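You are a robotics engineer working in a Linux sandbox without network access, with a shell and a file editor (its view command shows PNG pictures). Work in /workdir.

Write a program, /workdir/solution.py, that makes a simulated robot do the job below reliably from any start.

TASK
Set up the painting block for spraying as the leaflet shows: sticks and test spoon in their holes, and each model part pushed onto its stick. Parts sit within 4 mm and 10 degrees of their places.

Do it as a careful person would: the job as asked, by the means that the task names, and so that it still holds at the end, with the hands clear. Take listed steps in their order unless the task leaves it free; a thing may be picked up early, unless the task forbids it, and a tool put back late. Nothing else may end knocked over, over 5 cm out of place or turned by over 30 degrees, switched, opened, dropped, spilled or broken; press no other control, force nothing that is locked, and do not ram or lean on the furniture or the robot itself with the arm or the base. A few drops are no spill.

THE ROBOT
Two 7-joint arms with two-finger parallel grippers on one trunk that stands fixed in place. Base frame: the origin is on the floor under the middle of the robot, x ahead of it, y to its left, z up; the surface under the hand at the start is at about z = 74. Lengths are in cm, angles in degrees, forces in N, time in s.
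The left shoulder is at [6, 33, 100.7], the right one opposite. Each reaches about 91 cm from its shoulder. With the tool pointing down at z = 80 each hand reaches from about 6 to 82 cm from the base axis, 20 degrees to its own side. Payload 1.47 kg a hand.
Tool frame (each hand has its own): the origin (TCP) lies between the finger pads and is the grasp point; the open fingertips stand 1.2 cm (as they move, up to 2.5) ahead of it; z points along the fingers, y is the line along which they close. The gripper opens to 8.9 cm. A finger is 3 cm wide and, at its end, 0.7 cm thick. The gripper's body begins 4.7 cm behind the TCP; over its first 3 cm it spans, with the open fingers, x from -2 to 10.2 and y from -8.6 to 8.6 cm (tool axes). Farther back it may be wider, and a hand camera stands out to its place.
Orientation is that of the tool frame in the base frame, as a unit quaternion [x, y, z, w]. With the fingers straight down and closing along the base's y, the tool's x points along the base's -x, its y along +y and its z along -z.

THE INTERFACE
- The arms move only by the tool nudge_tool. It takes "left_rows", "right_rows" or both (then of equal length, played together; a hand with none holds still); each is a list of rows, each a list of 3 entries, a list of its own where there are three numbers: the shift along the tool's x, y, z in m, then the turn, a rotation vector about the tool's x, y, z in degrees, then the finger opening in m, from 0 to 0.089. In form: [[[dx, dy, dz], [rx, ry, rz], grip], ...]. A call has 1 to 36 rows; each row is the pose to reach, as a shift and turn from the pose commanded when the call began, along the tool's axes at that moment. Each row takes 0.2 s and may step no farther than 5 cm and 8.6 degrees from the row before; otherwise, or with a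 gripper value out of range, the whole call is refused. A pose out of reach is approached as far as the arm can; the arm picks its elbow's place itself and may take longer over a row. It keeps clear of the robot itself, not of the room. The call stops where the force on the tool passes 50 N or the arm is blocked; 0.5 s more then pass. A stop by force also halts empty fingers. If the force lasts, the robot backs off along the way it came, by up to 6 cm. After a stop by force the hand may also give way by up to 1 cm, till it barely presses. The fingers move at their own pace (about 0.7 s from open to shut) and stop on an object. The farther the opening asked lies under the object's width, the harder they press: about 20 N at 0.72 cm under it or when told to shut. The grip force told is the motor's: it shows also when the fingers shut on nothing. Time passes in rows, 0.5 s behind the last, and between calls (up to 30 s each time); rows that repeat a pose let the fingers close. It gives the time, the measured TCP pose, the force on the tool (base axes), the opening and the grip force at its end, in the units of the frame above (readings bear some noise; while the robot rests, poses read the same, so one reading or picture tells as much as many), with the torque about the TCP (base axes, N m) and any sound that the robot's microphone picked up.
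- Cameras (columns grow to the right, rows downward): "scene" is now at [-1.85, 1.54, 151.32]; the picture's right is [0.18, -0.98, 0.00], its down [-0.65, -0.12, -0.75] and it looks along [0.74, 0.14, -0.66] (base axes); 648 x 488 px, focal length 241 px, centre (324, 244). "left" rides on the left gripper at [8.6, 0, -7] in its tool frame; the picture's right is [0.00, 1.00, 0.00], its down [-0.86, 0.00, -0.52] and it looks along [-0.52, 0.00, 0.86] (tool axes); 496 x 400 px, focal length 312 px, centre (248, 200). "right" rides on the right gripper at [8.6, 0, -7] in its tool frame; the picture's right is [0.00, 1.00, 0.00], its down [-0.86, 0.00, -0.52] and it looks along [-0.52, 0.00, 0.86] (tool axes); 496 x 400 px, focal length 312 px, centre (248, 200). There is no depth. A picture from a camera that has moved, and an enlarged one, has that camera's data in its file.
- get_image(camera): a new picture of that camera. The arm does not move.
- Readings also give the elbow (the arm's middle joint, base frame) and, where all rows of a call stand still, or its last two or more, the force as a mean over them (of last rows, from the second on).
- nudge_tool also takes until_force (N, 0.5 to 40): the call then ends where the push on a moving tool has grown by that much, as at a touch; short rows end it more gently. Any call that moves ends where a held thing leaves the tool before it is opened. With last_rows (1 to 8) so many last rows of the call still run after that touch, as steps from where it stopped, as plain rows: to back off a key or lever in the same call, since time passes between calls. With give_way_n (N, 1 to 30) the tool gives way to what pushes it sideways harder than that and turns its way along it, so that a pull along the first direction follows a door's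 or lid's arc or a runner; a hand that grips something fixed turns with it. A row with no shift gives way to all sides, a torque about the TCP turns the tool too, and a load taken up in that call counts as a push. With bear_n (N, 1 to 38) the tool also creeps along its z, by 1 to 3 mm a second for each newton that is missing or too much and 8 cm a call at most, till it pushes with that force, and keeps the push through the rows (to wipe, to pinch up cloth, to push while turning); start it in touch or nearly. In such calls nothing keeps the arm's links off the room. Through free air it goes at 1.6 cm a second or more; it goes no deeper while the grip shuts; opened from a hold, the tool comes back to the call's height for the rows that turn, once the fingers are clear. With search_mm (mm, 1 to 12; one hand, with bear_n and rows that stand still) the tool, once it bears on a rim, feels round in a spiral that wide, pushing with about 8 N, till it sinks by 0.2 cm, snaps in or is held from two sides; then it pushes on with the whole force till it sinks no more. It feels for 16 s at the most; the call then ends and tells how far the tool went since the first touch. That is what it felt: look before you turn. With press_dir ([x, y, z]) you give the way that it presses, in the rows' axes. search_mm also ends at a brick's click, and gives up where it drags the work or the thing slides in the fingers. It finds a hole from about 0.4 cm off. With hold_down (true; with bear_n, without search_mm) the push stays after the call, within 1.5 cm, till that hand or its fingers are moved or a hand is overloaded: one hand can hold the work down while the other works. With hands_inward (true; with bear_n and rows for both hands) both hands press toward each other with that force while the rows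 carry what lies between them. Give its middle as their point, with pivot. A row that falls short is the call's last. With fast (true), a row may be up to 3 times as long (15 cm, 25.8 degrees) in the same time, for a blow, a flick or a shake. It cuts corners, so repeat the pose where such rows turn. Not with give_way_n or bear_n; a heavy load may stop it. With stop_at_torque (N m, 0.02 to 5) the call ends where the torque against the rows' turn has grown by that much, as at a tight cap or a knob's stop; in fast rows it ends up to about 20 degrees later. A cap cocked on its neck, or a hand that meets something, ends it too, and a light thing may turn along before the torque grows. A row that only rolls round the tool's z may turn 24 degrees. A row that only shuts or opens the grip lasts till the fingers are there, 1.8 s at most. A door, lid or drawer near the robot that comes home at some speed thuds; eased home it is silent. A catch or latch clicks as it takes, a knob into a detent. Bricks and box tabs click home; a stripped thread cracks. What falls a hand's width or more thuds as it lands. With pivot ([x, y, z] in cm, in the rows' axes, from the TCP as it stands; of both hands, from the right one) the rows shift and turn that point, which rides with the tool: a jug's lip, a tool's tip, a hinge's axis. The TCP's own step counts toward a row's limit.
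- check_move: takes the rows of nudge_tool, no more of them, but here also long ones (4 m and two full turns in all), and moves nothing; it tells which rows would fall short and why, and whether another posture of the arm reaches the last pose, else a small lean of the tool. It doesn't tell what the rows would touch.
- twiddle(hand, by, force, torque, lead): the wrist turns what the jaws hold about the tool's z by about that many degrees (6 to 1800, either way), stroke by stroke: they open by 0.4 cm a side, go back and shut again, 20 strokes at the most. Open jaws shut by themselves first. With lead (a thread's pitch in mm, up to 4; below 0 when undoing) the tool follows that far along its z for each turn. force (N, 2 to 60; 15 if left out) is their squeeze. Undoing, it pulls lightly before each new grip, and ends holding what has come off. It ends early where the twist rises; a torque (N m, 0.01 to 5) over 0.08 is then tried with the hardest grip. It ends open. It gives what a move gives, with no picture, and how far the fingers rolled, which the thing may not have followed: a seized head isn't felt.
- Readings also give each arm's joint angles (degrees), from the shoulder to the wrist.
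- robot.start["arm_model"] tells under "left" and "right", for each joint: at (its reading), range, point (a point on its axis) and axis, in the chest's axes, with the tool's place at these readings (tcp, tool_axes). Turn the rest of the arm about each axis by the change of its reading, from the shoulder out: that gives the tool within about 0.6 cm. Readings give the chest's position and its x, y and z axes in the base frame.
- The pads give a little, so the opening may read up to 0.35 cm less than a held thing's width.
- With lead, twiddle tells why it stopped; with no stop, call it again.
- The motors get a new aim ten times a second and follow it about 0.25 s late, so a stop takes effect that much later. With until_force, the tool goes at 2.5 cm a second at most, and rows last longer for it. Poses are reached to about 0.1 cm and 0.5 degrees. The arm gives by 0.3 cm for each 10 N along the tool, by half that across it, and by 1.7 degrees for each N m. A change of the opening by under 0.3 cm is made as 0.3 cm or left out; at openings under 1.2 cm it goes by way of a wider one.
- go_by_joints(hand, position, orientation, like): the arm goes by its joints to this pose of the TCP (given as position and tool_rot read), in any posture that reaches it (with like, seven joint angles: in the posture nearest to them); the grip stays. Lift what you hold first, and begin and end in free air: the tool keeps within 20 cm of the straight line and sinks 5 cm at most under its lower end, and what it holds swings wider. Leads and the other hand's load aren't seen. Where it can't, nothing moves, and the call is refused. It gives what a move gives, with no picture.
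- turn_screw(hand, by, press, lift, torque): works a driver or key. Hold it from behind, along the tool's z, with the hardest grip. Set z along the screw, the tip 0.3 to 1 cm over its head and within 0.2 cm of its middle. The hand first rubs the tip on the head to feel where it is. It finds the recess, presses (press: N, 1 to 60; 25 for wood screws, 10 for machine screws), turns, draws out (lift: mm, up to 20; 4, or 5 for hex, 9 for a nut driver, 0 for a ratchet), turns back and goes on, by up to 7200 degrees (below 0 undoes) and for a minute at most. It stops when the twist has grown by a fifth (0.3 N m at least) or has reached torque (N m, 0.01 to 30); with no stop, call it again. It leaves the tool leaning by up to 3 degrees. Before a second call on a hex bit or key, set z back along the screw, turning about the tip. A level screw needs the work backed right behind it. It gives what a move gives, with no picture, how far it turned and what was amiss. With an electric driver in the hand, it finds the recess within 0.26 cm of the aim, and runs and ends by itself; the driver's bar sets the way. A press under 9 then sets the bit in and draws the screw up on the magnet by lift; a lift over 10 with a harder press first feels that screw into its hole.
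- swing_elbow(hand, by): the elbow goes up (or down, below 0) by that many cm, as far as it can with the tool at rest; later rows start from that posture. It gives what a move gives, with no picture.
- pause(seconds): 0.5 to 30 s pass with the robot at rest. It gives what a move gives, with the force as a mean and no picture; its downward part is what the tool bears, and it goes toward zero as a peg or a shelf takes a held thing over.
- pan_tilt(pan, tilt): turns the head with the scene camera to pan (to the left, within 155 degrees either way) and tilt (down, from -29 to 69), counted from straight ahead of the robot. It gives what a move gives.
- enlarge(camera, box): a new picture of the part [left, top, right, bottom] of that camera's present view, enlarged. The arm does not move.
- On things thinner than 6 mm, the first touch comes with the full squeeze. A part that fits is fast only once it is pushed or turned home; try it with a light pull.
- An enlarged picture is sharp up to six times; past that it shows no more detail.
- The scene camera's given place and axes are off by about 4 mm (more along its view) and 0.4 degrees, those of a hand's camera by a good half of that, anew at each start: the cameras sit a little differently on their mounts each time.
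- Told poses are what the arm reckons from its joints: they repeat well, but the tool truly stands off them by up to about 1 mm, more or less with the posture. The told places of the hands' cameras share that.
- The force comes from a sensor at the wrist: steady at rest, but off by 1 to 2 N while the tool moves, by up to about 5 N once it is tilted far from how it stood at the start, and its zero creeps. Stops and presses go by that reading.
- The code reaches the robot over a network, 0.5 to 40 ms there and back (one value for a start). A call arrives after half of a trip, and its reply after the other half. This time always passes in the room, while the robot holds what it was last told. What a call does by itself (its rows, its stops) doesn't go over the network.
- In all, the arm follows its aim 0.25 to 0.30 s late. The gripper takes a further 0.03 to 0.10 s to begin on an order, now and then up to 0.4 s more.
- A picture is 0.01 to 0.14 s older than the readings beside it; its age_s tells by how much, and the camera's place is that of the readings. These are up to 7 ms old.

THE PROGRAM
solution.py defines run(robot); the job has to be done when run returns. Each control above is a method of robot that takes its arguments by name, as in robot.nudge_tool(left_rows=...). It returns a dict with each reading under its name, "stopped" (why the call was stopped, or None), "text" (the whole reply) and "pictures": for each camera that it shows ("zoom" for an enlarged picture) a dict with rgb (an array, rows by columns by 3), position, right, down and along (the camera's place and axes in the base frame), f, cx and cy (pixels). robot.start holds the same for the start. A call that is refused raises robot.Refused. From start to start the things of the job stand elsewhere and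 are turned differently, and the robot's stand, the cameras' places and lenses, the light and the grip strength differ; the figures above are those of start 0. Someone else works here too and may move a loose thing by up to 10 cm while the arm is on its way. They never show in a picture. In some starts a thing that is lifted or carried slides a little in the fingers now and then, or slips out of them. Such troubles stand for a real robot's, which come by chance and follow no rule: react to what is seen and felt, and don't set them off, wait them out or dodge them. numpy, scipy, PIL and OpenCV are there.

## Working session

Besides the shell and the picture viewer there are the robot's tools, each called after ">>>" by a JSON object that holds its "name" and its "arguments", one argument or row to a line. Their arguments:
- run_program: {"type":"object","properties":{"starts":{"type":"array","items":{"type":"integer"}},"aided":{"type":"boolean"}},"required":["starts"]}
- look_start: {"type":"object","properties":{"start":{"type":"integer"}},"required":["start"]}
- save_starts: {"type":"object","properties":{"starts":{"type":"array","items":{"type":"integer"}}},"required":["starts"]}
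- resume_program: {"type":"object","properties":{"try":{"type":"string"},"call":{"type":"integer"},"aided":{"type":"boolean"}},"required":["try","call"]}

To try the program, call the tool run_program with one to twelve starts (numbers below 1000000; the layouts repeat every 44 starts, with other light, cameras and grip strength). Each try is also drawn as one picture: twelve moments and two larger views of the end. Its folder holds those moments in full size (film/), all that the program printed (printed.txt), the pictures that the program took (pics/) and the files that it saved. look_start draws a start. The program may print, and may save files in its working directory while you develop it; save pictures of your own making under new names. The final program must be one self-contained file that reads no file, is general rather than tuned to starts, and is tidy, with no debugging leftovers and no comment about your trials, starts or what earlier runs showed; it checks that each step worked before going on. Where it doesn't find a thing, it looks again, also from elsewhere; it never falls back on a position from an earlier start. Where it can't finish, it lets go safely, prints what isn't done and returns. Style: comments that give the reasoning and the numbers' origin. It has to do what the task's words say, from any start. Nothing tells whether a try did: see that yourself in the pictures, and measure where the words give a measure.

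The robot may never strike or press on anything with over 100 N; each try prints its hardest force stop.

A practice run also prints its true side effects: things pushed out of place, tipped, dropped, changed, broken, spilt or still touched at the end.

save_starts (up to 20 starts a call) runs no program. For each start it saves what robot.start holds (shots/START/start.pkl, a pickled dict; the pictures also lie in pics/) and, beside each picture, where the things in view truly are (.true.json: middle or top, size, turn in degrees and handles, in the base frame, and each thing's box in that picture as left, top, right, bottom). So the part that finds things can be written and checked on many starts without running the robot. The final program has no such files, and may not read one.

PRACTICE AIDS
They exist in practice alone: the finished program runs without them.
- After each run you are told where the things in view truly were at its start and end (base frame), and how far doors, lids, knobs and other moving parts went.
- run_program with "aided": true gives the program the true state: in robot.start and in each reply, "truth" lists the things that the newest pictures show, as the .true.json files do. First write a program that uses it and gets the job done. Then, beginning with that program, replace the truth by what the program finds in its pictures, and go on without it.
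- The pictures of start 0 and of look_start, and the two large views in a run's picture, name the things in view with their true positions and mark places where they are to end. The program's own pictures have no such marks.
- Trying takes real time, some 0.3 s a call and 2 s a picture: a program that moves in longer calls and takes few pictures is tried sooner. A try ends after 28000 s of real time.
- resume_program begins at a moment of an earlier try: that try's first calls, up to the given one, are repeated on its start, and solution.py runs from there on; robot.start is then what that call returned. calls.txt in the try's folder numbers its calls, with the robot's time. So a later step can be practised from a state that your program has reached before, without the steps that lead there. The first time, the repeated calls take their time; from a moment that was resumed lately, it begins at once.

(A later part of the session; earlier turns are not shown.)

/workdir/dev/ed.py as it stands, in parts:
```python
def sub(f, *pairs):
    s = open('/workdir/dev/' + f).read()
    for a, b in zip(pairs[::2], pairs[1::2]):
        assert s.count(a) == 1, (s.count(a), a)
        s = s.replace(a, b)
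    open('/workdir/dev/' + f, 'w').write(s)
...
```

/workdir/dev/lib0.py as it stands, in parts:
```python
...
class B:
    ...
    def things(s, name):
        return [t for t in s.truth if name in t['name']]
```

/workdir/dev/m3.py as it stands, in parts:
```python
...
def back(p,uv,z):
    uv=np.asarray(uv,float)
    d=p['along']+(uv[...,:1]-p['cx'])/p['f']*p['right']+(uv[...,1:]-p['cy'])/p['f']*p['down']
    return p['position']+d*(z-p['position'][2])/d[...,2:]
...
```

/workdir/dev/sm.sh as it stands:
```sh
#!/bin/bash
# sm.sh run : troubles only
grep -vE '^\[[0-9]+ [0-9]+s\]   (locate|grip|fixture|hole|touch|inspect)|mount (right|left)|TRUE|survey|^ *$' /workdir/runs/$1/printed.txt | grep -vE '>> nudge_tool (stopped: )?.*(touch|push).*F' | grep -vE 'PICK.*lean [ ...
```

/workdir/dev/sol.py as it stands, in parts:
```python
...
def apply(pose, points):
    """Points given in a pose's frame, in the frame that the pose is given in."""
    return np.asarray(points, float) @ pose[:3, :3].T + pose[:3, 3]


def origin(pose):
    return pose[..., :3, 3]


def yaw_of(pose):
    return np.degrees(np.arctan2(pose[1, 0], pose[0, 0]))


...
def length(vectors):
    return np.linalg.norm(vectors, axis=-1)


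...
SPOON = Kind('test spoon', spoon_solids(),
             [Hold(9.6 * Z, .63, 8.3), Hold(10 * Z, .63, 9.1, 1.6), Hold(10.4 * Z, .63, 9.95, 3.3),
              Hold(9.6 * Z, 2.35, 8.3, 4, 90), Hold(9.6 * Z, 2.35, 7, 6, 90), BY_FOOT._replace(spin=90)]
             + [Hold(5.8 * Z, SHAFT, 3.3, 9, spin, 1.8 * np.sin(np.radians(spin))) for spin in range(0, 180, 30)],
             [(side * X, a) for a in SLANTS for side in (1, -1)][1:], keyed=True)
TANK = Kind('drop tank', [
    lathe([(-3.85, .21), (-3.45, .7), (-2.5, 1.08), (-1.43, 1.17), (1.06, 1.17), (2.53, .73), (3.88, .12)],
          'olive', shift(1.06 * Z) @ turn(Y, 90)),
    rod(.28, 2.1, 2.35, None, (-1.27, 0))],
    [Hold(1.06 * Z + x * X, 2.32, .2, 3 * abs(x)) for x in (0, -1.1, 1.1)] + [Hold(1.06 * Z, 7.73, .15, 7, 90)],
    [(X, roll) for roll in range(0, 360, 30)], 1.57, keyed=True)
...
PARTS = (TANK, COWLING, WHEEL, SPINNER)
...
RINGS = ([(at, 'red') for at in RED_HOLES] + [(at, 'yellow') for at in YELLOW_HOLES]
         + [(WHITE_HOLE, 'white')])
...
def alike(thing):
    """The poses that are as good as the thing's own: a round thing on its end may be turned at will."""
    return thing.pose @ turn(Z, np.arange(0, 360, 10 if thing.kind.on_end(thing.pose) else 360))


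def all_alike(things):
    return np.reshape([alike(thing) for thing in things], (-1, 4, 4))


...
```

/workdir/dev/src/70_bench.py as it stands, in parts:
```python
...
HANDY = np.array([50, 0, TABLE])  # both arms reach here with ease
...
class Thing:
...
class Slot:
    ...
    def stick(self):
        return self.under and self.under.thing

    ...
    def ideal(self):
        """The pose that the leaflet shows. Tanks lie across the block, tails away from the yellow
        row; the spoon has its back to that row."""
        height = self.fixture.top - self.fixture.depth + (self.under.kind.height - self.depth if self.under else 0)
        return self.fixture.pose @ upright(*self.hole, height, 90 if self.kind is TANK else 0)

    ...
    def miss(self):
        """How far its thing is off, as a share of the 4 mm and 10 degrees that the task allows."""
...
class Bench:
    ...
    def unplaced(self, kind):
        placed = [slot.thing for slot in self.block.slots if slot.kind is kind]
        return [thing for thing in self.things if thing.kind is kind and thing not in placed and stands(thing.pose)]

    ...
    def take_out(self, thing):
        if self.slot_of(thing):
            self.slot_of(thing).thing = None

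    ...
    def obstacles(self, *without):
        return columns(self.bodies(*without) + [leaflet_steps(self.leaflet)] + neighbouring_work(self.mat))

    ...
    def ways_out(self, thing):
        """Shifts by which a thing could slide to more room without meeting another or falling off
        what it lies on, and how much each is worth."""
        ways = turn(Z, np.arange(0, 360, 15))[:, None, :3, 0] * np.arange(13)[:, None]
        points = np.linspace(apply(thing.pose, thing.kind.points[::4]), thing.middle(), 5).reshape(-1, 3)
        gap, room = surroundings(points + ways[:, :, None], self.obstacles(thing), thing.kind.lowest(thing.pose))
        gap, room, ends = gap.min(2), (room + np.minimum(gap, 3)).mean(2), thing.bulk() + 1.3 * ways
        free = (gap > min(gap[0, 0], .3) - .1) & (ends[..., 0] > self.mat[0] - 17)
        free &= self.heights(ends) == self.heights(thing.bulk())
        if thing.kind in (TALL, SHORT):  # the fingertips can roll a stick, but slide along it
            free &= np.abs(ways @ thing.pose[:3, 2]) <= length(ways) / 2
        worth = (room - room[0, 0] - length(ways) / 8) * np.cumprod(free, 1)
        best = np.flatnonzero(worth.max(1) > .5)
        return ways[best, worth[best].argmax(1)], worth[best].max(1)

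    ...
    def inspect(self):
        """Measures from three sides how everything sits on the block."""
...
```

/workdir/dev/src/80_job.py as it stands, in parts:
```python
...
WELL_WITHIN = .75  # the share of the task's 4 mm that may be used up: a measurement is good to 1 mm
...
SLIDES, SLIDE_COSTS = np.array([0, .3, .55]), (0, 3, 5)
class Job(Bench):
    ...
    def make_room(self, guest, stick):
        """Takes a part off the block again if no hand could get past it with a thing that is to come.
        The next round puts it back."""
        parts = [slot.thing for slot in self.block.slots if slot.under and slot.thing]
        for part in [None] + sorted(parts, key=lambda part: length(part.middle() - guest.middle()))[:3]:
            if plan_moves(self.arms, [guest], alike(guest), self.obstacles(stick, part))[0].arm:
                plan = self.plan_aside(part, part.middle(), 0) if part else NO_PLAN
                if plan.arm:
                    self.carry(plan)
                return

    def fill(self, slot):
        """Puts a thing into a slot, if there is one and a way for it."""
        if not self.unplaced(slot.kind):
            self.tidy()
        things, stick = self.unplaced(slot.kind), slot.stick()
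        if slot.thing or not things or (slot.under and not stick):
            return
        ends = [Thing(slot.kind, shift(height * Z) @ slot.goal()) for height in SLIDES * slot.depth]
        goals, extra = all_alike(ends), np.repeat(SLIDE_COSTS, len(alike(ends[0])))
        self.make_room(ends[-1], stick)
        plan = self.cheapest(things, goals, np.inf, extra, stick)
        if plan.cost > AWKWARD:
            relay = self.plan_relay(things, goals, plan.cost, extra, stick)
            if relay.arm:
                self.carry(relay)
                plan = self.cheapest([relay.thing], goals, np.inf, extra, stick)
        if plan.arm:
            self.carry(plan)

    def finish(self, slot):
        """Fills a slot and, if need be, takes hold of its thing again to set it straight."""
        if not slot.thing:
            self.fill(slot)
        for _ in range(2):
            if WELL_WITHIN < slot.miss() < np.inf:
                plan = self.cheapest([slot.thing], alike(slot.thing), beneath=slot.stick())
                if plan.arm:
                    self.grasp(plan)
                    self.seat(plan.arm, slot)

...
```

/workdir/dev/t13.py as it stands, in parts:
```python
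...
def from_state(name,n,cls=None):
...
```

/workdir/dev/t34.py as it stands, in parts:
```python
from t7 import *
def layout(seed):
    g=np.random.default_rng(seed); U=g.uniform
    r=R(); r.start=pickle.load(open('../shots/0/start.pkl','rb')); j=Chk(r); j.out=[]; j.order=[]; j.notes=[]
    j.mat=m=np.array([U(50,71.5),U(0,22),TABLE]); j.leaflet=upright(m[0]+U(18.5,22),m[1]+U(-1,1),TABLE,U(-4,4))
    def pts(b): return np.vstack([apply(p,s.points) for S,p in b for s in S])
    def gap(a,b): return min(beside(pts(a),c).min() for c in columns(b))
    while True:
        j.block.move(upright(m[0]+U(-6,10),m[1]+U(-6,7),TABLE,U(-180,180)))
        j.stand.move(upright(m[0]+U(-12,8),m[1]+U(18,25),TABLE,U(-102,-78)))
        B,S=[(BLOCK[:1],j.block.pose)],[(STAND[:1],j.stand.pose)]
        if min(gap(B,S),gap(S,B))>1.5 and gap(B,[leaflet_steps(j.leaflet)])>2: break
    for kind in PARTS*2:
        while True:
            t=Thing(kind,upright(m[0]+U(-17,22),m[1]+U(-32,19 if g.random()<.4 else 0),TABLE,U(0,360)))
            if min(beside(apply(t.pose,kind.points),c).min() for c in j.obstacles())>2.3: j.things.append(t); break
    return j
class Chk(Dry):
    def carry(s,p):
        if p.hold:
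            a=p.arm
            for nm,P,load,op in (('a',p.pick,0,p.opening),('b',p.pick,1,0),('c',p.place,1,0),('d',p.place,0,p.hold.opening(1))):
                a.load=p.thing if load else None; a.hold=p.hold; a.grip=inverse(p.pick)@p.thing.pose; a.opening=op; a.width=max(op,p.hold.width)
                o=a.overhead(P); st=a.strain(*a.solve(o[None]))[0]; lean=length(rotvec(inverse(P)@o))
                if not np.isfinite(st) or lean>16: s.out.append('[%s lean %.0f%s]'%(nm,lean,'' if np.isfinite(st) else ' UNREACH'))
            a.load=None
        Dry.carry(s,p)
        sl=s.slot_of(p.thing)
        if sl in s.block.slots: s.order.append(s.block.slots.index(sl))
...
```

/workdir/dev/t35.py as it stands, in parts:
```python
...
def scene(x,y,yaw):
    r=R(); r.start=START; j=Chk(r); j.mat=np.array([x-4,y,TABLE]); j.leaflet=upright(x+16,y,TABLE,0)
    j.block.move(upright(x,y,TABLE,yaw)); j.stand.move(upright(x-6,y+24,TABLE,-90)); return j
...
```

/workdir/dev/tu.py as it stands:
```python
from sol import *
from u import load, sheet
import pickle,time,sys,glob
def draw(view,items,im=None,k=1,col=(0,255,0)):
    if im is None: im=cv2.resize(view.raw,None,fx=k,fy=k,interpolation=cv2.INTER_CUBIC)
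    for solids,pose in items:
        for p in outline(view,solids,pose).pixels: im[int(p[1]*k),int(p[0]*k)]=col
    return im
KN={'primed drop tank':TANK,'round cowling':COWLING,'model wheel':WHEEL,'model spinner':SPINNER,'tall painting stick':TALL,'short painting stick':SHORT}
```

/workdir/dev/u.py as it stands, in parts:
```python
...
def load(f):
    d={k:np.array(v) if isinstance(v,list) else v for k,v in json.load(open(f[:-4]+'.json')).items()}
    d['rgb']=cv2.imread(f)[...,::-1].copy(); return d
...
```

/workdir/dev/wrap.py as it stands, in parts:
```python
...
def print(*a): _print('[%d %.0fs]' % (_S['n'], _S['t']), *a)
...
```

```bash
cd /workdir/dev; cat > ins.sh <<'EOF'
#!/bin/bash
for r in "$@"; do echo -n "$r: "; grep inspect /workdir/runs/$r/printed.txt | sed -E 's/.*inspect (\w+ ?\w*) (True|False).*miss ([0-9.]+)/\1 \3/' | sed 's/drop tank/T/;s/cowling/C/;s/test spoon/Sp/;s/wheel/W/;s/spinner/S/;s/ 0\./ ./' | tr '\n' ' '; echo -n " RIM "; grep -E "touch True left" /workdir/runs/$r/printed.txt | sed -E 's/^\[([0-9]+) .*left \[ *[-0-9.]+ +[-0-9.]+ +([-0-9.]+) *\].*/\1 \2/' | awk '$2>1.3{printf "%s:%s ", $1,$2}'; echo; done
EOF
chmod +x ins.sh; for s in 3 8 11 15; do echo "== $s"; ./sm.sh 023_start$s 150; ./ins.sh 023_start$s; done; cat /tmp/a.txt /tmp/b.txt | grep -vE '^[0-9]+ blk \[[^]]*\] -?[0-9]+ (RELAY-..@0:[0-9][lr][-0-9]+ )*t[0-9]+ $' | cut -c1-220; cat /tmp/a.txt /tmp/b.txt | wc -l
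```

```text
== 3
[28 63s] PICK spinner [73.19 11.94 74. ] lean 0 left cost 0.7 tilt -10 w 2.6 -> ('TABLE', ([55.7, -6.2, 74. ]), 0) cpu 39
[33 100s] Trouble: the spinner is not where it should be.
[37 107s] SEEK spinner
[48 130s] EXAMINE spinner [75.62 2.95 75.4 ] -> [75.72 2.96 75.36] up [-0. 0. 1.] ['0.78', '0.78', '0.76'] err [ 0.02 -0.14 -0.04] tilt 0.0/0
[277 465s] PICK test spoon [63.33 6.43 74.81] lean 1 left cost 4.9 tilt 10 w 0.6 -> ('TABLE', ([63.33, 6.43, 74.81]), 1) cpu 126
[508 824s] PICK cowling [66.82 21.91 85.8 ] lean 2 left cost 0.0 tilt 0 w 3.8 -> ('TABLE', ([66.82, 21.91, 85.8 ]), 2) cpu 224
[530 879s] Everything is in its place.
real 1373 cpu 236 calls 530 pics 169
023_start3: T .59 C .87 T .48 C .39 Sp .26 W .51 S .38 W .32 S .31 T .59 C .67 T .49 C .41 Sp .26 W .51 S .35 W .33 S .34  RIM 
== 8
[236 413s] PICK cowling [66.9 8.87 85.78] lean 1 right cost 0.6 tilt -16 w 3.8 -> ('TABLE', ([49.9, 0.2, 74. ]), 0) cpu 94
[284 492s] PICK drop tank [68.22 -8.79 85.76] lean 3 right cost 1.9 tilt -2 w 2.3 -> ('TABLE', ([53.9, -7.8, 74. ]), 0) cpu 108
[491 886s] Trouble: the spinner is not where it should be.
[496 894s] SEEK spinner
[509 921s] EXAMINE spinner [51.04 28.49 75.4 ] -> [50.92 28.39 75.41] up [-0. -0. 1.] ['0.83', '0.74', '0.73'] err [-0.08 -0.01 0.01] tilt 0.0/0
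[610 1120s] Everything is in its place.
real 1718 cpu 294 calls 610 pics 187
023_start8: tall stick .49 tall stick .31 C .45 T .65 Sp .21 W .52 S .40 W .29 S .36 T .71 C .46 T .64 C .53 Sp .20 W .51 S .39 W .28 S .37  RIM 
== 11
[180 313s] PICK drop tank [83.02 0.04 74. ] lean 0 right cost 14.1 tilt -40 w 2.3 -> ('TABLE', ([56.7, 6.8, 74. ]), 0) cpu 85
[250 432s] PICK test spoon [71.65 37.07 74.59] lean 0 left cost 13.6 tilt -26 w 0.6 -> ('block', 'test spoon 1') cpu 109
[461 809s] PICK spinner [84.75 -7.43 74. ] lean 0 right cost 9.2 tilt -56 w 2.6 -> ('block', 'spinner 2') cpu 217
[499 881s] PICK drop tank [65.09 24.65 85.71] lean 4 left cost 1.7 tilt 4 w 2.3 -> ('TABLE', ([65.09, 24.65, 85.71]), 4) cpu 233
[512 907s] PICK cowling [70.6 22.54 85.74] lean 1 left cost 0.0 tilt -0 w 3.8 -> ('TABLE', ([70.6 , 22.54, 85.74]), 1) cpu 236
[525 922s] PICK cowling [80.8 17.26 85.78] lean 1 left cost 1.3 tilt -26 w 3.8 -> ('TABLE', ([80.8 , 17.26, 85.78]), 1) cpu 238
[555 1006s] Not in place: test spoon 1.
real 1562 cpu 271 calls 555 pics 171
023_start11: T .88 C .77 T .64 C .86 Sp 1.62 W .42 S .40 W .61 S .40 T .47 C .63 T .66 C .62 Sp 1.53 W .40 S .41 W .63 S .41 T .47 C .64 T .66 C .63 Sp 1.50 W .40 S .40 W .64 S .41  RIM 
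== 15
[182 325s] PICK drop tank [ 88.84 -19.58 74. ] lean 0 right cost 10.9 tilt -56 w 2.3 -> ('block', 'drop tank 2') cpu 85
[234 410s] PICK test spoon [63.53 33.59 74.61] lean 0 left cost 9.1 tilt 16 w 0.6 -> ('block', 'test spoon 1') cpu 104
[473 824s] PICK drop tank [72.6 20.18 85.77] lean 4 left cost 0.8 tilt -4 w 2.3 -> ('TABLE', ([72.6 , 20.18, 85.77]), 4) cpu 220
[486 848s] PICK drop tank [72.58 8.2 85.75] lean 5 left cost 3.6 tilt -10 w 2.3 -> ('TABLE', ([72.58, 8.2 , 85.75]), 5) cpu 223
[508 893s] Everything is in its place.
real 1400 cpu 235 calls 508 pics 160
023_start15: T .86 C .58 T .76 C .61 Sp .27 W .35 S .48 W .45 S .29 T .63 C .59 T .43 C .59 Sp .28 W .35 S .47 W .45 S .29  RIM 
10 blk [70.  6.] 91 RELAY-sp@0:6l-40 DRAG[-0.8 -2.9]:-0l-20 RELAY-dr@0:10l-20h3 RELAY-wh@0:9r-40 sh1:12l-20h1^0.8 sh2:6l-15h2^0.8 sh3:5l-10h1^0.8 RELAY-sp@0:8r-26 t226 
17 blk [72. -1.] 179 RELAY-dr@0:16r-10 dr1:10r-40h3 sh1:19l-56h2 RELAY-wh@0:21r-0 wh1:17l-56 t189 
9 blk [64.  0.] 119 te1:9l-5h3 sh4:9l10 sh2:6l-10h2^0.8 RELAY-sp@0:7r-20 RELAY-sp@0:9r-32 t231 
13 blk [64. 23.] -1 RELAY-dr@0:7r-5 wh2:9r-56 t115 
27 blk [72.  1.] -108 dr2:9r-26h3 te1:9l-20 t124 
64 blk [68. 17.] -164 dr2:10r-32h3 sp2:9r-56 t75 
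37 blk [66. 21.] -157 RELAY-dr@0:6r-15 RELAY-wh@0:16r-56 t62 
40 blk [61. 18.] -165 RELAY-sp@0:0l-15 RELAY-dr@0:7r-20 dr2:9r-32h2 RELAY-wh@0:9r-40 t94 
41 blk [70. 18.] 37 RELAY-sp@0:5l-40 RELAY-wh@0:16r-48 t86 MISSING ['drop tank 2']
42 blk [76. 14.] 103 RELAY-dr@0:6l-15 RELAY-dr@0:3l-26 sh1:7l-32h2^0.8 sh2:8l-20h2^0.8 sh3:9l-15h1^0.8 RELAY-wh@0:10r-32 sp1:7l-20^0.5 RELAY-wh@0:10r-32 t255 MISSING ['drop tank 1']
43 blk [72. -1.] -80 te1:10r-26h3 t131 
46 blk [71.  6.] -160 RELAY-dr@0:10l-0 sp2:10r-56 t173 
50 blk [67. 17.] -135 RELAY-sp@0:0l-10 RELAY-dr@0:5r-0 dr2:16r-40h3 RELAY-wh@0:7r24 t103 
51 blk [77.  3.] 90 RELAY-co@0:4r-40 RELAY-dr@0:6r-10 RELAY-te1:20l-0 te1:15l-15h3^1.5 sh2:12l-32h2^1.5 sh3:7l-26h2^0.8 sp1:13r-26^0.8 RELAY-sp@0:9r-0 t270 MISSING ['drop tank 2', 'short stick 1', 'wheel 1']
30
```

```bash
cd /workdir/dev; cat > rg.sh <<'EOF'
#!/bin/bash
awk -v a=$2 -v b=$3 '{n=substr($1,2)+0; if(n>=a&&n<=b) print}' /workdir/runs/$1/printed.txt | grep -v "TRUE\|survey" | sed 's/  */ /g' | cut -c1-${4:-170}
EOF
chmod +x rg.sh; ./rg.sh 023_start11 250 278;  grep "inspect test" ../runs/023_start11/printed.txt; ./rg.sh 023_start3 262 292; python3 lg.py 023_start11 253 256 264 268 $(grep "locate test spoon.*miss" ../runs/023_start11/printed.txt | sed -E 's/^\[([0-9]+).*/\1/')
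```

```text
[250 432s] locate cowling True 0.82 err [-0.05 -0.04 0. ] tilt 1.5/1 off [-0.26 -0.03 -0.01] miss 0.64
[250 432s] PICK test spoon [71.65 37.07 74.59] lean 0 left cost 13.6 tilt -26 w 0.6 -> ('block', 'test spoon 1') cpu 109
[252 440s] fixture 0.84 stand [71.64 37.08 74. ] -100.82
[253 440s] locate test spoon True 0.40 
[256 444s] locate test spoon True 0.45 
[262 456s] fixture 0.65 block [73.2 17.7 74. ] -25.08 true [73.2, 17.8] -25.0
[263 456s] grip 0.67 w 0.63 d [-0.14 0.04 -0.1 ] [-0.53 0.74 -0.03] 
[266 460s] hole 0.82 [73.16 17.75 74. ]
[267 460s] grip 0.62 w 0.63 d [0.22 0.04 0.12] [ 0.34 -1.45 0.16] 
[269 467s] touch False left [ 0.05 -0.03 -0.04] F [ 0. -0.1 -0.5] load z 76.30
[270 468s] touch False left [-0.02 -0.03 0. ] F [ 0.5 -0.8 -0.5] load z 76.30
[275 472s] locate test spoon True 0.51 off [0.07 0.04 0. ] 14.0 miss 1.40
[275 472s] PICK short stick [68.31 41.99 74.6 ] lean 0 left cost 1.5 tilt 5 w 0.6 -> ('block', 'short stick 1') cpu 136
[277 497s] fixture 0.79 stand [71.61 37.08 74.01] -100.77
[278 497s] locate short stick True 0.73 err [-0. -0.14 0.05] tilt 2.2/2
[499 881s]   inspect test spoon True 0.71  off [0.08 0.08 0.1 ] 16.2 miss 1.62
[546 958s]   inspect test spoon True 0.68  off [ 0.11  0.07 -0.04] 15.2 miss 1.53
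[553 990s]   inspect test spoon True 0.64  off [ 0.11  0.07 -0.02] 14.9 miss 1.50
[264 450s] fixture 0.83 block [63.44 17.61 74. ] -90.65 true [63.4, 17.7] -90.0
[265 450s] grip 0.60 w 0.63 d [ 0.18 -0.04 0.04] [-0.26 0.56 0.76] 
[268 453s] hole 0.89 [63.47 17.63 74. ]
[269 453s] grip 0.61 w 0.63 d [-0.13 0.01 -0.02] [-0.32 -0.87 0.82] 
[271 459s] touch False left [-0.04 -0.01 -0.01] F [-0.1 -1.2 1. ] load z 76.33
[272 460s] touch False left [-0.03 -0. -0.03] F [ 0.2 -0.9 0. ] load z 76.30
[277 465s] locate test spoon True 0.59 off [0.12 0.06 0. ] 18.5 miss 1.86
[277 465s] PICK test spoon [63.33 6.43 74.81] lean 1 left cost 4.9 tilt 10 w 0.6 -> ('TABLE', array([63.33, 6.43, 74.81]), 1) cpu 126
[279 469s] fixture 0.74 block [63.47 17.58 73.99] -90.58 true [63.4, 17.7] -90.0
[280 469s] locate test spoon True 0.66 off [ 0.12 0.06 -0. ] 19.1 miss 1.91
[283 472s] locate test spoon True 0.70 off [0.14 0.09 0. ] 19.1 miss 1.91
[286 479s] touch False left [0.04 0.04 0. ] F [2.6 1.4 0. ] load z 74.80
[291 484s] locate test spoon True 0.69 off [-0.11 -0.03 -0. ] -2.2 miss 0.28
[291 484s] PICK short stick [55.57 33.89 74.61] lean 0 left cost 1.2 tilt 5 w 0.6 -> ('block', 'short stick 1') cpu 141
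```

View /tmp/m.png

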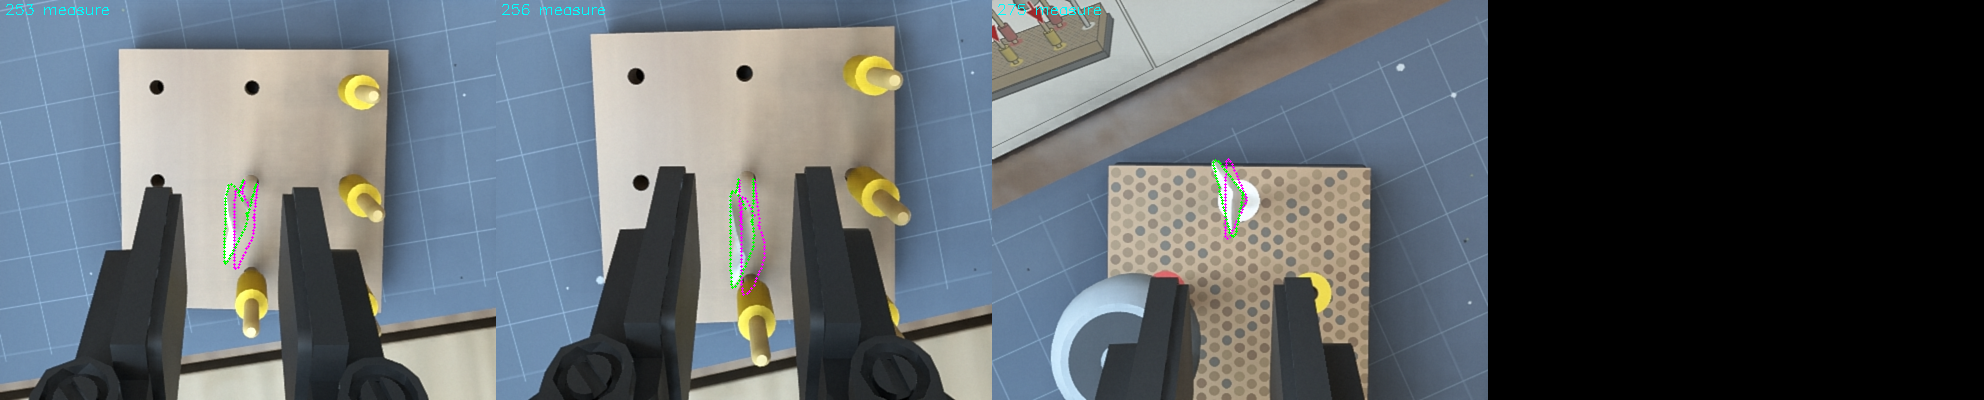

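```bash
cd /workdir/dev; pkill -f t34.py; cat /tmp/a.txt /tmp/b.txt | grep -E "MISSING|UNREACH|lean" | cut -c1-200; cat /tmp/a.txt /tmp/b.txt | wc -l; export OMP_NUM_THREADS=1; cat > t36.py <<'EOF'
from t34 import *
S=np.array([[6,33],[6,-33]])
far=lambda p: length(S-p[:2]).min()
L=pickle.load(open('layouts.pkl','rb'))
print('parts',sorted([round(far(origin(p)),1) for l in L for k,p in l['parts']])[-10:])
print('holes',sorted([round(max(far(apply(l['block'],[*h,0])) for h,_ in RINGS),1) for l in L])[-8:])
print('block',sorted([round(far(origin(l['block'])),1) for l in L])[-8:])
for s in (41,42,51):
    j=layout(s); print(s,j.mat,origin(j.leaflet),[(origin(t.pose)[:2].round(1),round(yaw_of(t.pose)),round(far(origin(t.pose)),1)) for t in j.things if t.kind is TANK])
EOF
python3 t36.py | sed 's/np.float64//g'
```

```text
66 blk [72. 11.] 83 sh1:10l-15h1^0.8 sh2:6l-15h2^0.8 sh3:6l-10h1^0.8 sp2:11l24 t183 MISSING ['cowling 2']
41 blk [70. 18.] 37 RELAY-sp@0:5l-40 RELAY-wh@0:16r-48 t86 MISSING ['drop tank 2']
42 blk [76. 14.] 103 RELAY-dr@0:6l-15 RELAY-dr@0:3l-26 sh1:7l-32h2^0.8 sh2:8l-20h2^0.8 sh3:9l-15h1^0.8 RELAY-wh@0:10r-32 sp1:7l-20^0.5 RELAY-wh@0:10r-32 t255 MISSING ['drop tank 1']
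51 blk [77.  3.] 90 RELAY-co@0:4r-40 RELAY-dr@0:6r-10 RELAY-te1:20l-0 te1:15l-15h3^1.5 sh2:12l-32h2^1.5 sh3:7l-26h2^0.8 sp1:13r-26^0.8 RELAY-sp@0:9r-0 t270 MISSING ['drop tank 2', 'short stick 1', 'wh
44
parts [(76.4), (77.0), (77.6), (77.7), (78.7), (79.1), (82.9), (83.9), (84.2), (84.8)]
holes [(72.3), (73.1), (73.4), (74.3), (74.4), (74.5), (75.2), (79.9)]
block [(64.0), (64.1), (67.9), (68.1), (68.9), (70.2), (70.4), (71.9)]
41 [70.51 16.89 74.  ] [89.46 17.55 74.  ] [(array([ 91.6, -13.2]), -85, (87.8)), (array([ 80.7, -10.8]), 145, (77.9))]
42 [66.64  9.66 74.  ] [88.15 10.05 74.  ] [(array([ 58.5, -20.3]), -62, (54.0)), (array([57. ,  1.9]), 82, (59.8))]
51 [70.26  6.76 74.  ] [89.65  6.2  74.  ] [(array([ 76.8, -22.5]), 34, (71.6)), (array([ 92.2, -22.2]), 87, (86.9))]
```

```bash
cd /workdir/dev; cat > /tmp/e.py <<'EOF'
import sys; sys.path.insert(0,'/workdir/dev')
from ed import *
sub('src/80_job.py',
'''        goals, extra = all_alike(ends), np.repeat(SLIDE_COSTS, len(alike(ends[0])))
''','''        goals, extra = all_alike(ends), np.repeat(SLIDE_COSTS, len(alike(ends[0])))
        extra *= 10 if slot.kind is SPOON else 1  # nothing keeps it from twisting as it slides
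''',
'''            if WELL_WITHIN < slot.miss() < np.inf:
                plan =''','''            if WELL_WITHIN < slot.miss() < np.inf:
                if slot.miss() > 1:
                    self.make_room(slot.thing, slot.stick())
                plan =''',
'''self.obstacles(stick, part))[0].arm:''','''self.obstacles(guest, stick, part))[0].arm:''',
'''"""Takes a part off the block again if no hand could get past it with a thing that is to come.
        The next round puts it back."""''','''"""Takes a part off the block again if it keeps the hands from the place of another thing.
        The next round puts it back."""''')
sub('src/70_bench.py',
'''        free = (gap > min(gap[0, 0], .3) - .1)''','''        room -= np.maximum(length(ends - HANDY) - 30, 0) / 4  # far out, the arm leaves the hand few ways to turn
        free = (gap > min(gap[0, 0], .3) - .1)''')
sub('t34.py','U(50,71.5)','U(59,71.5)','>1.5 and gap(B','>1.5 and far(origin(j.block.pose))<73 and gap(B','for c in j.obstacles())>2.3:','for c in j.obstacles())>2.3 and far(origin(t.pose))<85.5:',
'def layout(seed):','far=lambda p: length(np.array([[6,33],[6,-33]])-p[:2]).min()\ndef layout(seed):','class Chk(Dry):\n','class Chk(Dry):\n    def inspect(s): s.out.append("|")\n')
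EOF
python3 /tmp/e.py && ./build.sh dev/wrap.py; export OMP_NUM_THREADS=1
cat > t37.py <<'EOF'
from t35 import *
import t13
def spoon(j,tag):
    slot=[s for s in j.block.slots if s.kind is SPOON][0]; j.out=[]; j.order=[]; t0=time.time(); j.fill(slot); print(tag,*j.out,'t%.0f'%(time.time()-t0),flush=True)
if sys.argv[1]=='s':
    spoon(t13.from_state('023_start11',250,Chk)[0],'11')
for a in sys.argv[2:]:
    x,y=map(float,a.split(','))
    for yaw in (-40,-10,20,50):
        j=scene(x,y,yaw)
        for slot in j.block.slots[:8]:
            if slot.kind in PARTS: t=Thing(slot.kind,slot.ideal()); j.things.append(t)
            else: t=j.unplaced(slot.kind)[0]; j.take_out(t); t.pose=slot.ideal()
            slot.thing=t
        spoon(j,(x,y,yaw))
EOF
(timeout 560 python3 t37.py s 70,2 > /tmp/a.txt 2>&1 & timeout 560 python3 t37.py n 74,18 70,10 > /tmp/b.txt 2>&1; wait); cat /tmp/a.txt /tmp/b.txt
```

```text
11 te1:15l-26h1 t4
(70.0, 2.0, -40) RELAY-te1:15l-5 te1:11r-26h3 t7
(70.0, 2.0, -10) RELAY-te2:37l-0 te1:34r-48h8 t9
(70.0, 2.0, 20) te1:42l-32h2^0.8 t6
(70.0, 2.0, 50) te1:47l-40h2^0.8 t6
(74.0, 18.0, -40) te1:17l-26h2 t4
(74.0, 18.0, -10) te1:17l-26h2 t4
(74.0, 18.0, 20) te1:16l-26h2 t5
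(74.0, 18.0, 50) te1:15l-26h2 t5
(70.0, 10.0, -40) te1:12l-26h2 t4
(70.0, 10.0, -10) te1:12l-26h2 t4
(70.0, 10.0, 20) te1:12l-26h2 t5
(70.0, 10.0, 50) te1:8l16 t3
```

```bash
cd /workdir/dev; ls; cat build.sh; wc -l src/*.py; ls /workdir
```

```text
a.py
build.sh
drop.py
e1.py
e2.py
e3.py
e4.py
e5.py
e6.py
e7.py
e8.py
e9.py
ed.py
ins.sh
kin0.py
layouts.pkl
lf.py
lg.py
lib0.py
lp.py
m1.py
m2.py
m3.py
mont.py
ortho.py
rg.sh
scen.py
scen2.py
shape.py
sm.sh
sol.py
spoon.py
src
src_v2
t1.py
t10.py
t11.py
t12.py
t13.py
t14.py
t15.py
t16.py
t17.py
t18.py
t19.py
t2.py
t20.py
t21.py
t22.py
t23.py
t24.py
t3.py
t30.py
t31.py
t32.py
t33.py
t34.py
t35.py
t36.py
t37.py
t4.py
t5.py
t6.py
t7.py
t8.py
t9.py
tu.py
u.py
wrap.py
#!/bin/bash
# build.sh [extra files...]
cd /workdir; cat dev/src/*.py > dev/sol.py; cat dev/sol.py "$@" > solution.py; python3 -m py_compile solution.py
   279 src/10_shapes.py
   289 src/20_vision.py
   172 src/30_find.py
    88 src/40_room.py
   253 src/50_arm.py
   153 src/60_plan.py
   450 src/70_bench.py
   363 src/80_job.py
  2047 total
__pycache__
dev
pics
runs
shots
solution.py
start0
```

```bash
cd /workdir/dev; ./build.sh dev/wrap.py; wc -l /workdir/solution.py; ls /workdir/runs
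```

```text
2163 /workdir/solution.py
002_start1
003_start5
004_start5
005_start2
006_start2
007_start2
008_start2
009_start2
010_start2
011_start0
011_start1
011_start10
011_start11
011_start13
011_start3
011_start6
011_start7
012_start12
012_start4
013_start12
014_start12
015_start12
016_start12
017_start1
017_start10
017_start11
017_start15
017_start19
017_start6
017_start7
017_start8
018_start1
018_start10
018_start19
018_start8
019_start0
019_start13
019_start3
019_start5
020_start0
020_start13
020_start3
020_start5
021_start0
021_start13
021_start3
021_start5
022_start11
022_start14
022_start15
022_start16
022_start18
022_start2
022_start4
022_start9
023_start11
023_start15
023_start3
023_start8
```

>>> {"name": "run_program", "arguments": {
  "starts": [11,1,6,7],
  "aided": true
}}

```text
start 11: the program ran to its end; ended at 1232 s after 668 calls; force stops 0; side effects: none; picture: runs/024_start11/film.png
truly, at the start (base frame, cm): painting block middle [73.2, 17.8, 75.8], turned -25.0 degrees; short painting stick middle [68.1, 42.1, 78.8], turned -100.0 degrees; model wheel middle [54.9, 24.1, 74.7], turned 110.0 degrees; short painting stick middle [67.4, 37.9, 78.9], turned -100.0 degrees; model spinner middle [84.9, -7.4, 75.4], turned -83.0 degrees; short painting stick middle [66.6, 33.7, 78.9], turned -100.0 degrees; model wheel middle [73.0, -4.0, 74.7], turned -127.0 degrees; short painting stick middle [72.4, 41.4, 78.9], turned -100.0 degrees; model spinner middle [73.7, -10.3, 75.4], turned -173.0 degrees; tall painting stick middle [70.8, 32.9, 80.8], turned -100.0 degrees; primed drop tank middle [83.2, 0.1, 75.1], turned -136.0 degrees; tall painting stick middle [76.6, 40.6, 80.8], turned -100.0 degrees; round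 cowling middle [61.8, -15.7, 75.1], turned -54.0 degrees; tall painting stick middle [75.8, 36.3, 80.8], turned -100.0 degrees; primed drop tank middle [56.5, -7.0, 75.1], turned -60.0 degrees; tall painting stick middle [75.0, 32.1, 80.8], turned -100.0 degrees
truly, at the end (base frame, cm): painting block middle [73.2, 17.8, 75.8], turned -25.0 degrees; model wheel middle [62.9, 19.3, 82.8], turned 48.0 degrees; short painting stick middle [73.4, 14.3, 79.0], turned 56.0 degrees; model spinner middle [78.7, 11.8, 83.2], turned -19.0 degrees; short painting stick middle [68.1, 16.8, 79.0], turned 70.0 degrees; model wheel middle [73.4, 14.2, 82.8], turned -30.0 degrees; short painting stick middle [78.7, 11.9, 79.0], turned 9.0 degrees; model spinner middle [68.1, 16.7, 83.2], turned -61.0 degrees; tall painting stick middle [81.1, 17.3, 81.0], turned -15.0 degrees; primed drop tank middle [76.0, 19.7, 86.9], turned 65.0 degrees; tall painting stick middle [65.3, 24.7, 81.0], turned 107.0 degrees; round cowling middle [81.0, 17.2, 86.9], turned 1.0 degrees; tall painting stick middle [70.5, 22.4, 81.0], turned -126.0 degrees; primed drop tank middle [65.2, 24.7, 86.9], turned 65.0 degrees; tall painting stick middle [76.0, 19.7, 81.0], turned -114.0 degrees; round cowling middle [70.4, 22.4, 86.9], turned -179.0 degrees
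                                                                                                                                                                                                                                                                                                                                                                                                                                                                                                                                                                                                                                                                                                                                                                                                                                                                                                                                                                                                                                                                                                                                                                                                                                                                                                                                                                                                                                                                                                                                                                                                                                                                                                                                                                                                                                                                                                                                                                                                                                                                                                                                                                                                                                                                                                                                                                                                                                                                                                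                                                              
real 1981 cpu 408 calls 668 pics 210

start 1: the program ran to its end; ended at 1437 s after 718 calls; force stops 0; side effects: none; picture: runs/024_start1/film.png
truly, at the start (base frame, cm): painting block middle [63.6, 11.0, 75.8], turned -167.0 degrees; short painting stick middle [44.8, 40.6, 78.8], turned -81.0 degrees; model wheel middle [51.0, 24.2, 74.7], turned 49.0 degrees; short painting stick middle [45.4, 36.4, 78.9], turned -81.0 degrees; model spinner middle [45.6, 6.0, 75.4], turned -84.0 degrees; short painting stick middle [46.1, 32.2, 78.9], turned -81.0 degrees; model wheel middle [45.4, -12.4, 74.7], turned -25.0 degrees; short painting stick middle [49.0, 41.3, 78.9], turned -81.0 degrees; model spinner middle [51.7, -1.4, 75.4], turned 141.0 degrees; tall painting stick middle [50.3, 32.7, 80.8], turned -81.0 degrees; primed drop tank middle [81.0, -13.1, 75.1], turned -95.0 degrees; tall painting stick middle [53.3, 41.8, 80.8], turned -81.0 degrees; round cowling middle [70.6, -4.2, 75.1], turned 52.0 degrees; tall painting stick middle [53.9, 37.6, 80.8], turned -81.0 degrees; primed drop tank middle [71.8, -12.3, 75.1], turned -41.0 degrees; tall painting stick middle [54.5, 33.3, 80.8], turned -81.0 degrees
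truly, at the end (base frame, cm): painting block middle [63.6, 11.0, 75.8], turned -167.0 degrees; short painting stick middle [55.7, 12.3, 79.0], turned -158.0 degrees; model wheel middle [72.5, 16.3, 82.8], turned 82.0 degrees; short painting stick middle [67.0, 14.9, 79.0], turned -77.0 degrees; model spinner middle [55.6, 12.4, 83.2], turned 101.0 degrees; short painting stick middle [72.6, 16.2, 79.0], turned 148.0 degrees; model wheel middle [61.2, 13.6, 82.8], turned 28.0 degrees; short painting stick middle [61.3, 13.6, 79.0], turned 106.0 degrees; model spinner middle [66.9, 15.0, 83.2], turned -175.0 degrees; tall painting stick middle [56.9, 6.5, 81.0], turned -169.0 degrees; primed drop tank middle [62.6, 7.8, 86.9], turned -77.0 degrees; tall painting stick middle [73.9, 10.4, 81.0], turned 123.0 degrees; round cowling middle [56.9, 6.6, 86.9], turned 104.0 degrees; tall painting stick middle [68.3, 9.1, 81.0], turned -169.0 degrees; primed drop tank middle [73.9, 10.5, 86.9], turned -77.0 degrees; tall painting stick middle [62.6, 7.8, 81.0], turned -58.0 degrees
                                                                                                                                                                                                                                                                                                                                                                                                                                                                                                                                                                                                                                                                                                                                                                                                                                                                                                                                                                                                                                                                                                                                                                                                                                                                                                                                                        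                                                                                                                                                                                                                                                                                                                                                                                                                                                                                                                                                                                                                                                                                                                                                                                                                                                                                                                                                                                                                                                                                                                                                                                                      
real 2232 cpu 473 calls 718 pics 221

start 6: the program ran to its end; ended at 977 s after 538 calls; force stops 0; side effects: none; picture: runs/024_start6/film.png
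truly, at the start (base frame, cm): painting block middle [67.6, 4.0, 75.8], turned -81.0 degrees; short painting stick middle [49.3, 31.6, 78.8], turned -91.0 degrees; model wheel middle [48.3, -22.7, 74.7], turned 95.0 degrees; short painting stick middle [49.3, 27.4, 78.9], turned -91.0 degrees; model spinner middle [52.2, 8.5, 75.4], turned -64.0 degrees; short painting stick middle [49.2, 23.1, 78.9], turned -91.0 degrees; model wheel middle [64.8, -14.4, 74.7], turned -56.0 degrees; short painting stick middle [53.6, 31.6, 78.9], turned -91.0 degrees; model spinner middle [54.2, 17.1, 75.4], turned -31.0 degrees; tall painting stick middle [53.5, 22.9, 80.8], turned -91.0 degrees; primed drop tank middle [52.1, -12.6, 75.1], turned -42.0 degrees; tall painting stick middle [57.9, 31.5, 80.8], turned -91.0 degrees; round cowling middle [51.6, 0.1, 75.1], turned 39.0 degrees; tall painting stick middle [57.8, 27.2, 80.8], turned -91.0 degrees; primed drop tank middle [90.2, -23.1, 75.1], turned -17.0 degrees; tall painting stick middle [57.8, 22.9, 80.8], turned -91.0 degrees
truly, at the end (base frame, cm): painting block middle [67.6, 4.0, 75.8], turned -81.0 degrees; short painting stick middle [64.8, 2.0, 79.0], turned -33.0 degrees; model wheel middle [63.0, 13.6, 82.8], turned -157.0 degrees; short painting stick middle [63.9, 7.7, 79.0], turned -169.0 degrees; model spinner middle [63.8, 7.8, 83.2], turned 76.0 degrees; short painting stick middle [63.0, 13.5, 79.0], turned -161.0 degrees; model wheel middle [64.7, 2.1, 82.8], turned 43.0 degrees; short painting stick middle [65.7, -3.8, 79.0], turned -163.0 degrees; model spinner middle [65.6, -3.9, 83.2], turned -131.0 degrees; tall painting stick middle [71.6, -2.8, 81.0], turned -52.0 degrees; primed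 drop tank middle [68.9, 14.2, 86.9], turned 9.0 degrees; tall painting stick middle [70.6, 2.8, 81.0], turned 140.0 degrees; round cowling middle [69.6, 8.6, 86.9], turned 106.0 degrees; tall painting stick middle [68.9, 14.3, 81.0], turned 56.0 degrees; primed drop tank middle [70.6, 2.8, 86.9], turned 9.0 degrees; tall painting stick middle [69.8, 8.7, 81.0], turned -151.0 degrees
                                                                                                                                                                                                                                                                                                                                                                                                                                                                                                                                                                                                                                                                                                                                                                                                                                                                                                                                                                                                                                                                                                                                                                                                                                                                                                                                                                                                                                                                                                                                                                                                                                                                                                                                                                                                                                                                                                                                                                                                                                                                                             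                                                                                                                                                                                                                                                                                                                                                                                                                                                                 
real 1492 cpu 241 calls 538 pics 166

start 7: the program ran to its end; ended at 1121 s after 644 calls; force stops 0; side effects: none; picture: runs/024_start7/film.png
truly, at the start (base frame, cm): painting block middle [53.8, 21.0, 75.8], turned -90.0 degrees; short painting stick middle [34.9, 46.6, 78.8], turned -92.0 degrees; model wheel middle [49.2, -0.1, 74.7], turned -35.0 degrees; short painting stick middle [34.7, 42.4, 78.9], turned -92.0 degrees; model spinner middle [62.1, -2.3, 75.4], turned 64.0 degrees; short painting stick middle [34.5, 38.1, 78.9], turned -92.0 degrees; model wheel middle [37.4, -0.3, 74.7], turned -129.0 degrees; short painting stick middle [39.2, 46.5, 78.9], turned -92.0 degrees; model spinner middle [37.0, 23.2, 75.4], turned -46.0 degrees; tall painting stick middle [38.8, 37.8, 80.8], turned -92.0 degrees; primed drop tank middle [38.9, 7.2, 75.1], turned 41.0 degrees; tall painting stick middle [43.4, 46.2, 80.8], turned -92.0 degrees; round cowling middle [42.6, 15.2, 75.1], turned 136.0 degrees; tall painting stick middle [43.2, 41.9, 80.8], turned -92.0 degrees; primed drop tank middle [62.0, 8.4, 75.1], turned 89.0 degrees; tall painting stick middle [43.1, 37.6, 80.8], turned -92.0 degrees
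truly, at the end (base frame, cm): painting block middle [53.8, 21.0, 75.8], turned -90.0 degrees; short painting stick middle [50.7, 19.4, 79.0], turned 91.0 degrees; model wheel middle [50.6, 31.1, 82.8], turned 106.0 degrees; short painting stick middle [50.7, 13.6, 79.0], turned 90.0 degrees; model spinner middle [50.6, 25.1, 83.2], turned -168.0 degrees; short painting stick middle [50.7, 25.2, 79.0], turned -162.0 degrees; model wheel middle [50.6, 19.3, 82.8], turned 23.0 degrees; short painting stick middle [50.7, 31.1, 79.0], turned 148.0 degrees; model spinner middle [50.7, 13.5, 83.2], turned -8.0 degrees; tall painting stick middle [56.9, 13.7, 81.0], turned -77.0 degrees; primed drop tank middle [56.6, 30.9, 86.9], turned 0.0 degrees; tall painting stick middle [56.6, 19.4, 81.0], turned 15.0 degrees; round cowling middle [56.9, 25.1, 86.9], turned -105.0 degrees; tall painting stick middle [56.7, 31.0, 81.0], turned -90.0 degrees; primed drop tank middle [56.5, 19.4, 86.9], turned 0.0 degrees; tall painting stick middle [56.8, 25.2, 81.0], turned 19.0 degrees
                                                                                                                                                                                                                                                                                                                                                                                                                                                                                                                                                                                                                                                                                                                                                                                                                                                                                                                                                                                                                                                                                                                                                                                                                                                                                                                                                             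                                                                                                                                                                                                                                                                                                                                                                                                                                                                                                                                                                                                                                                                                                                                                                                                                                                                                                                                                                                                                                                                                                                                                                                                 
real 1751 cpu 302 calls 644 pics 204
```

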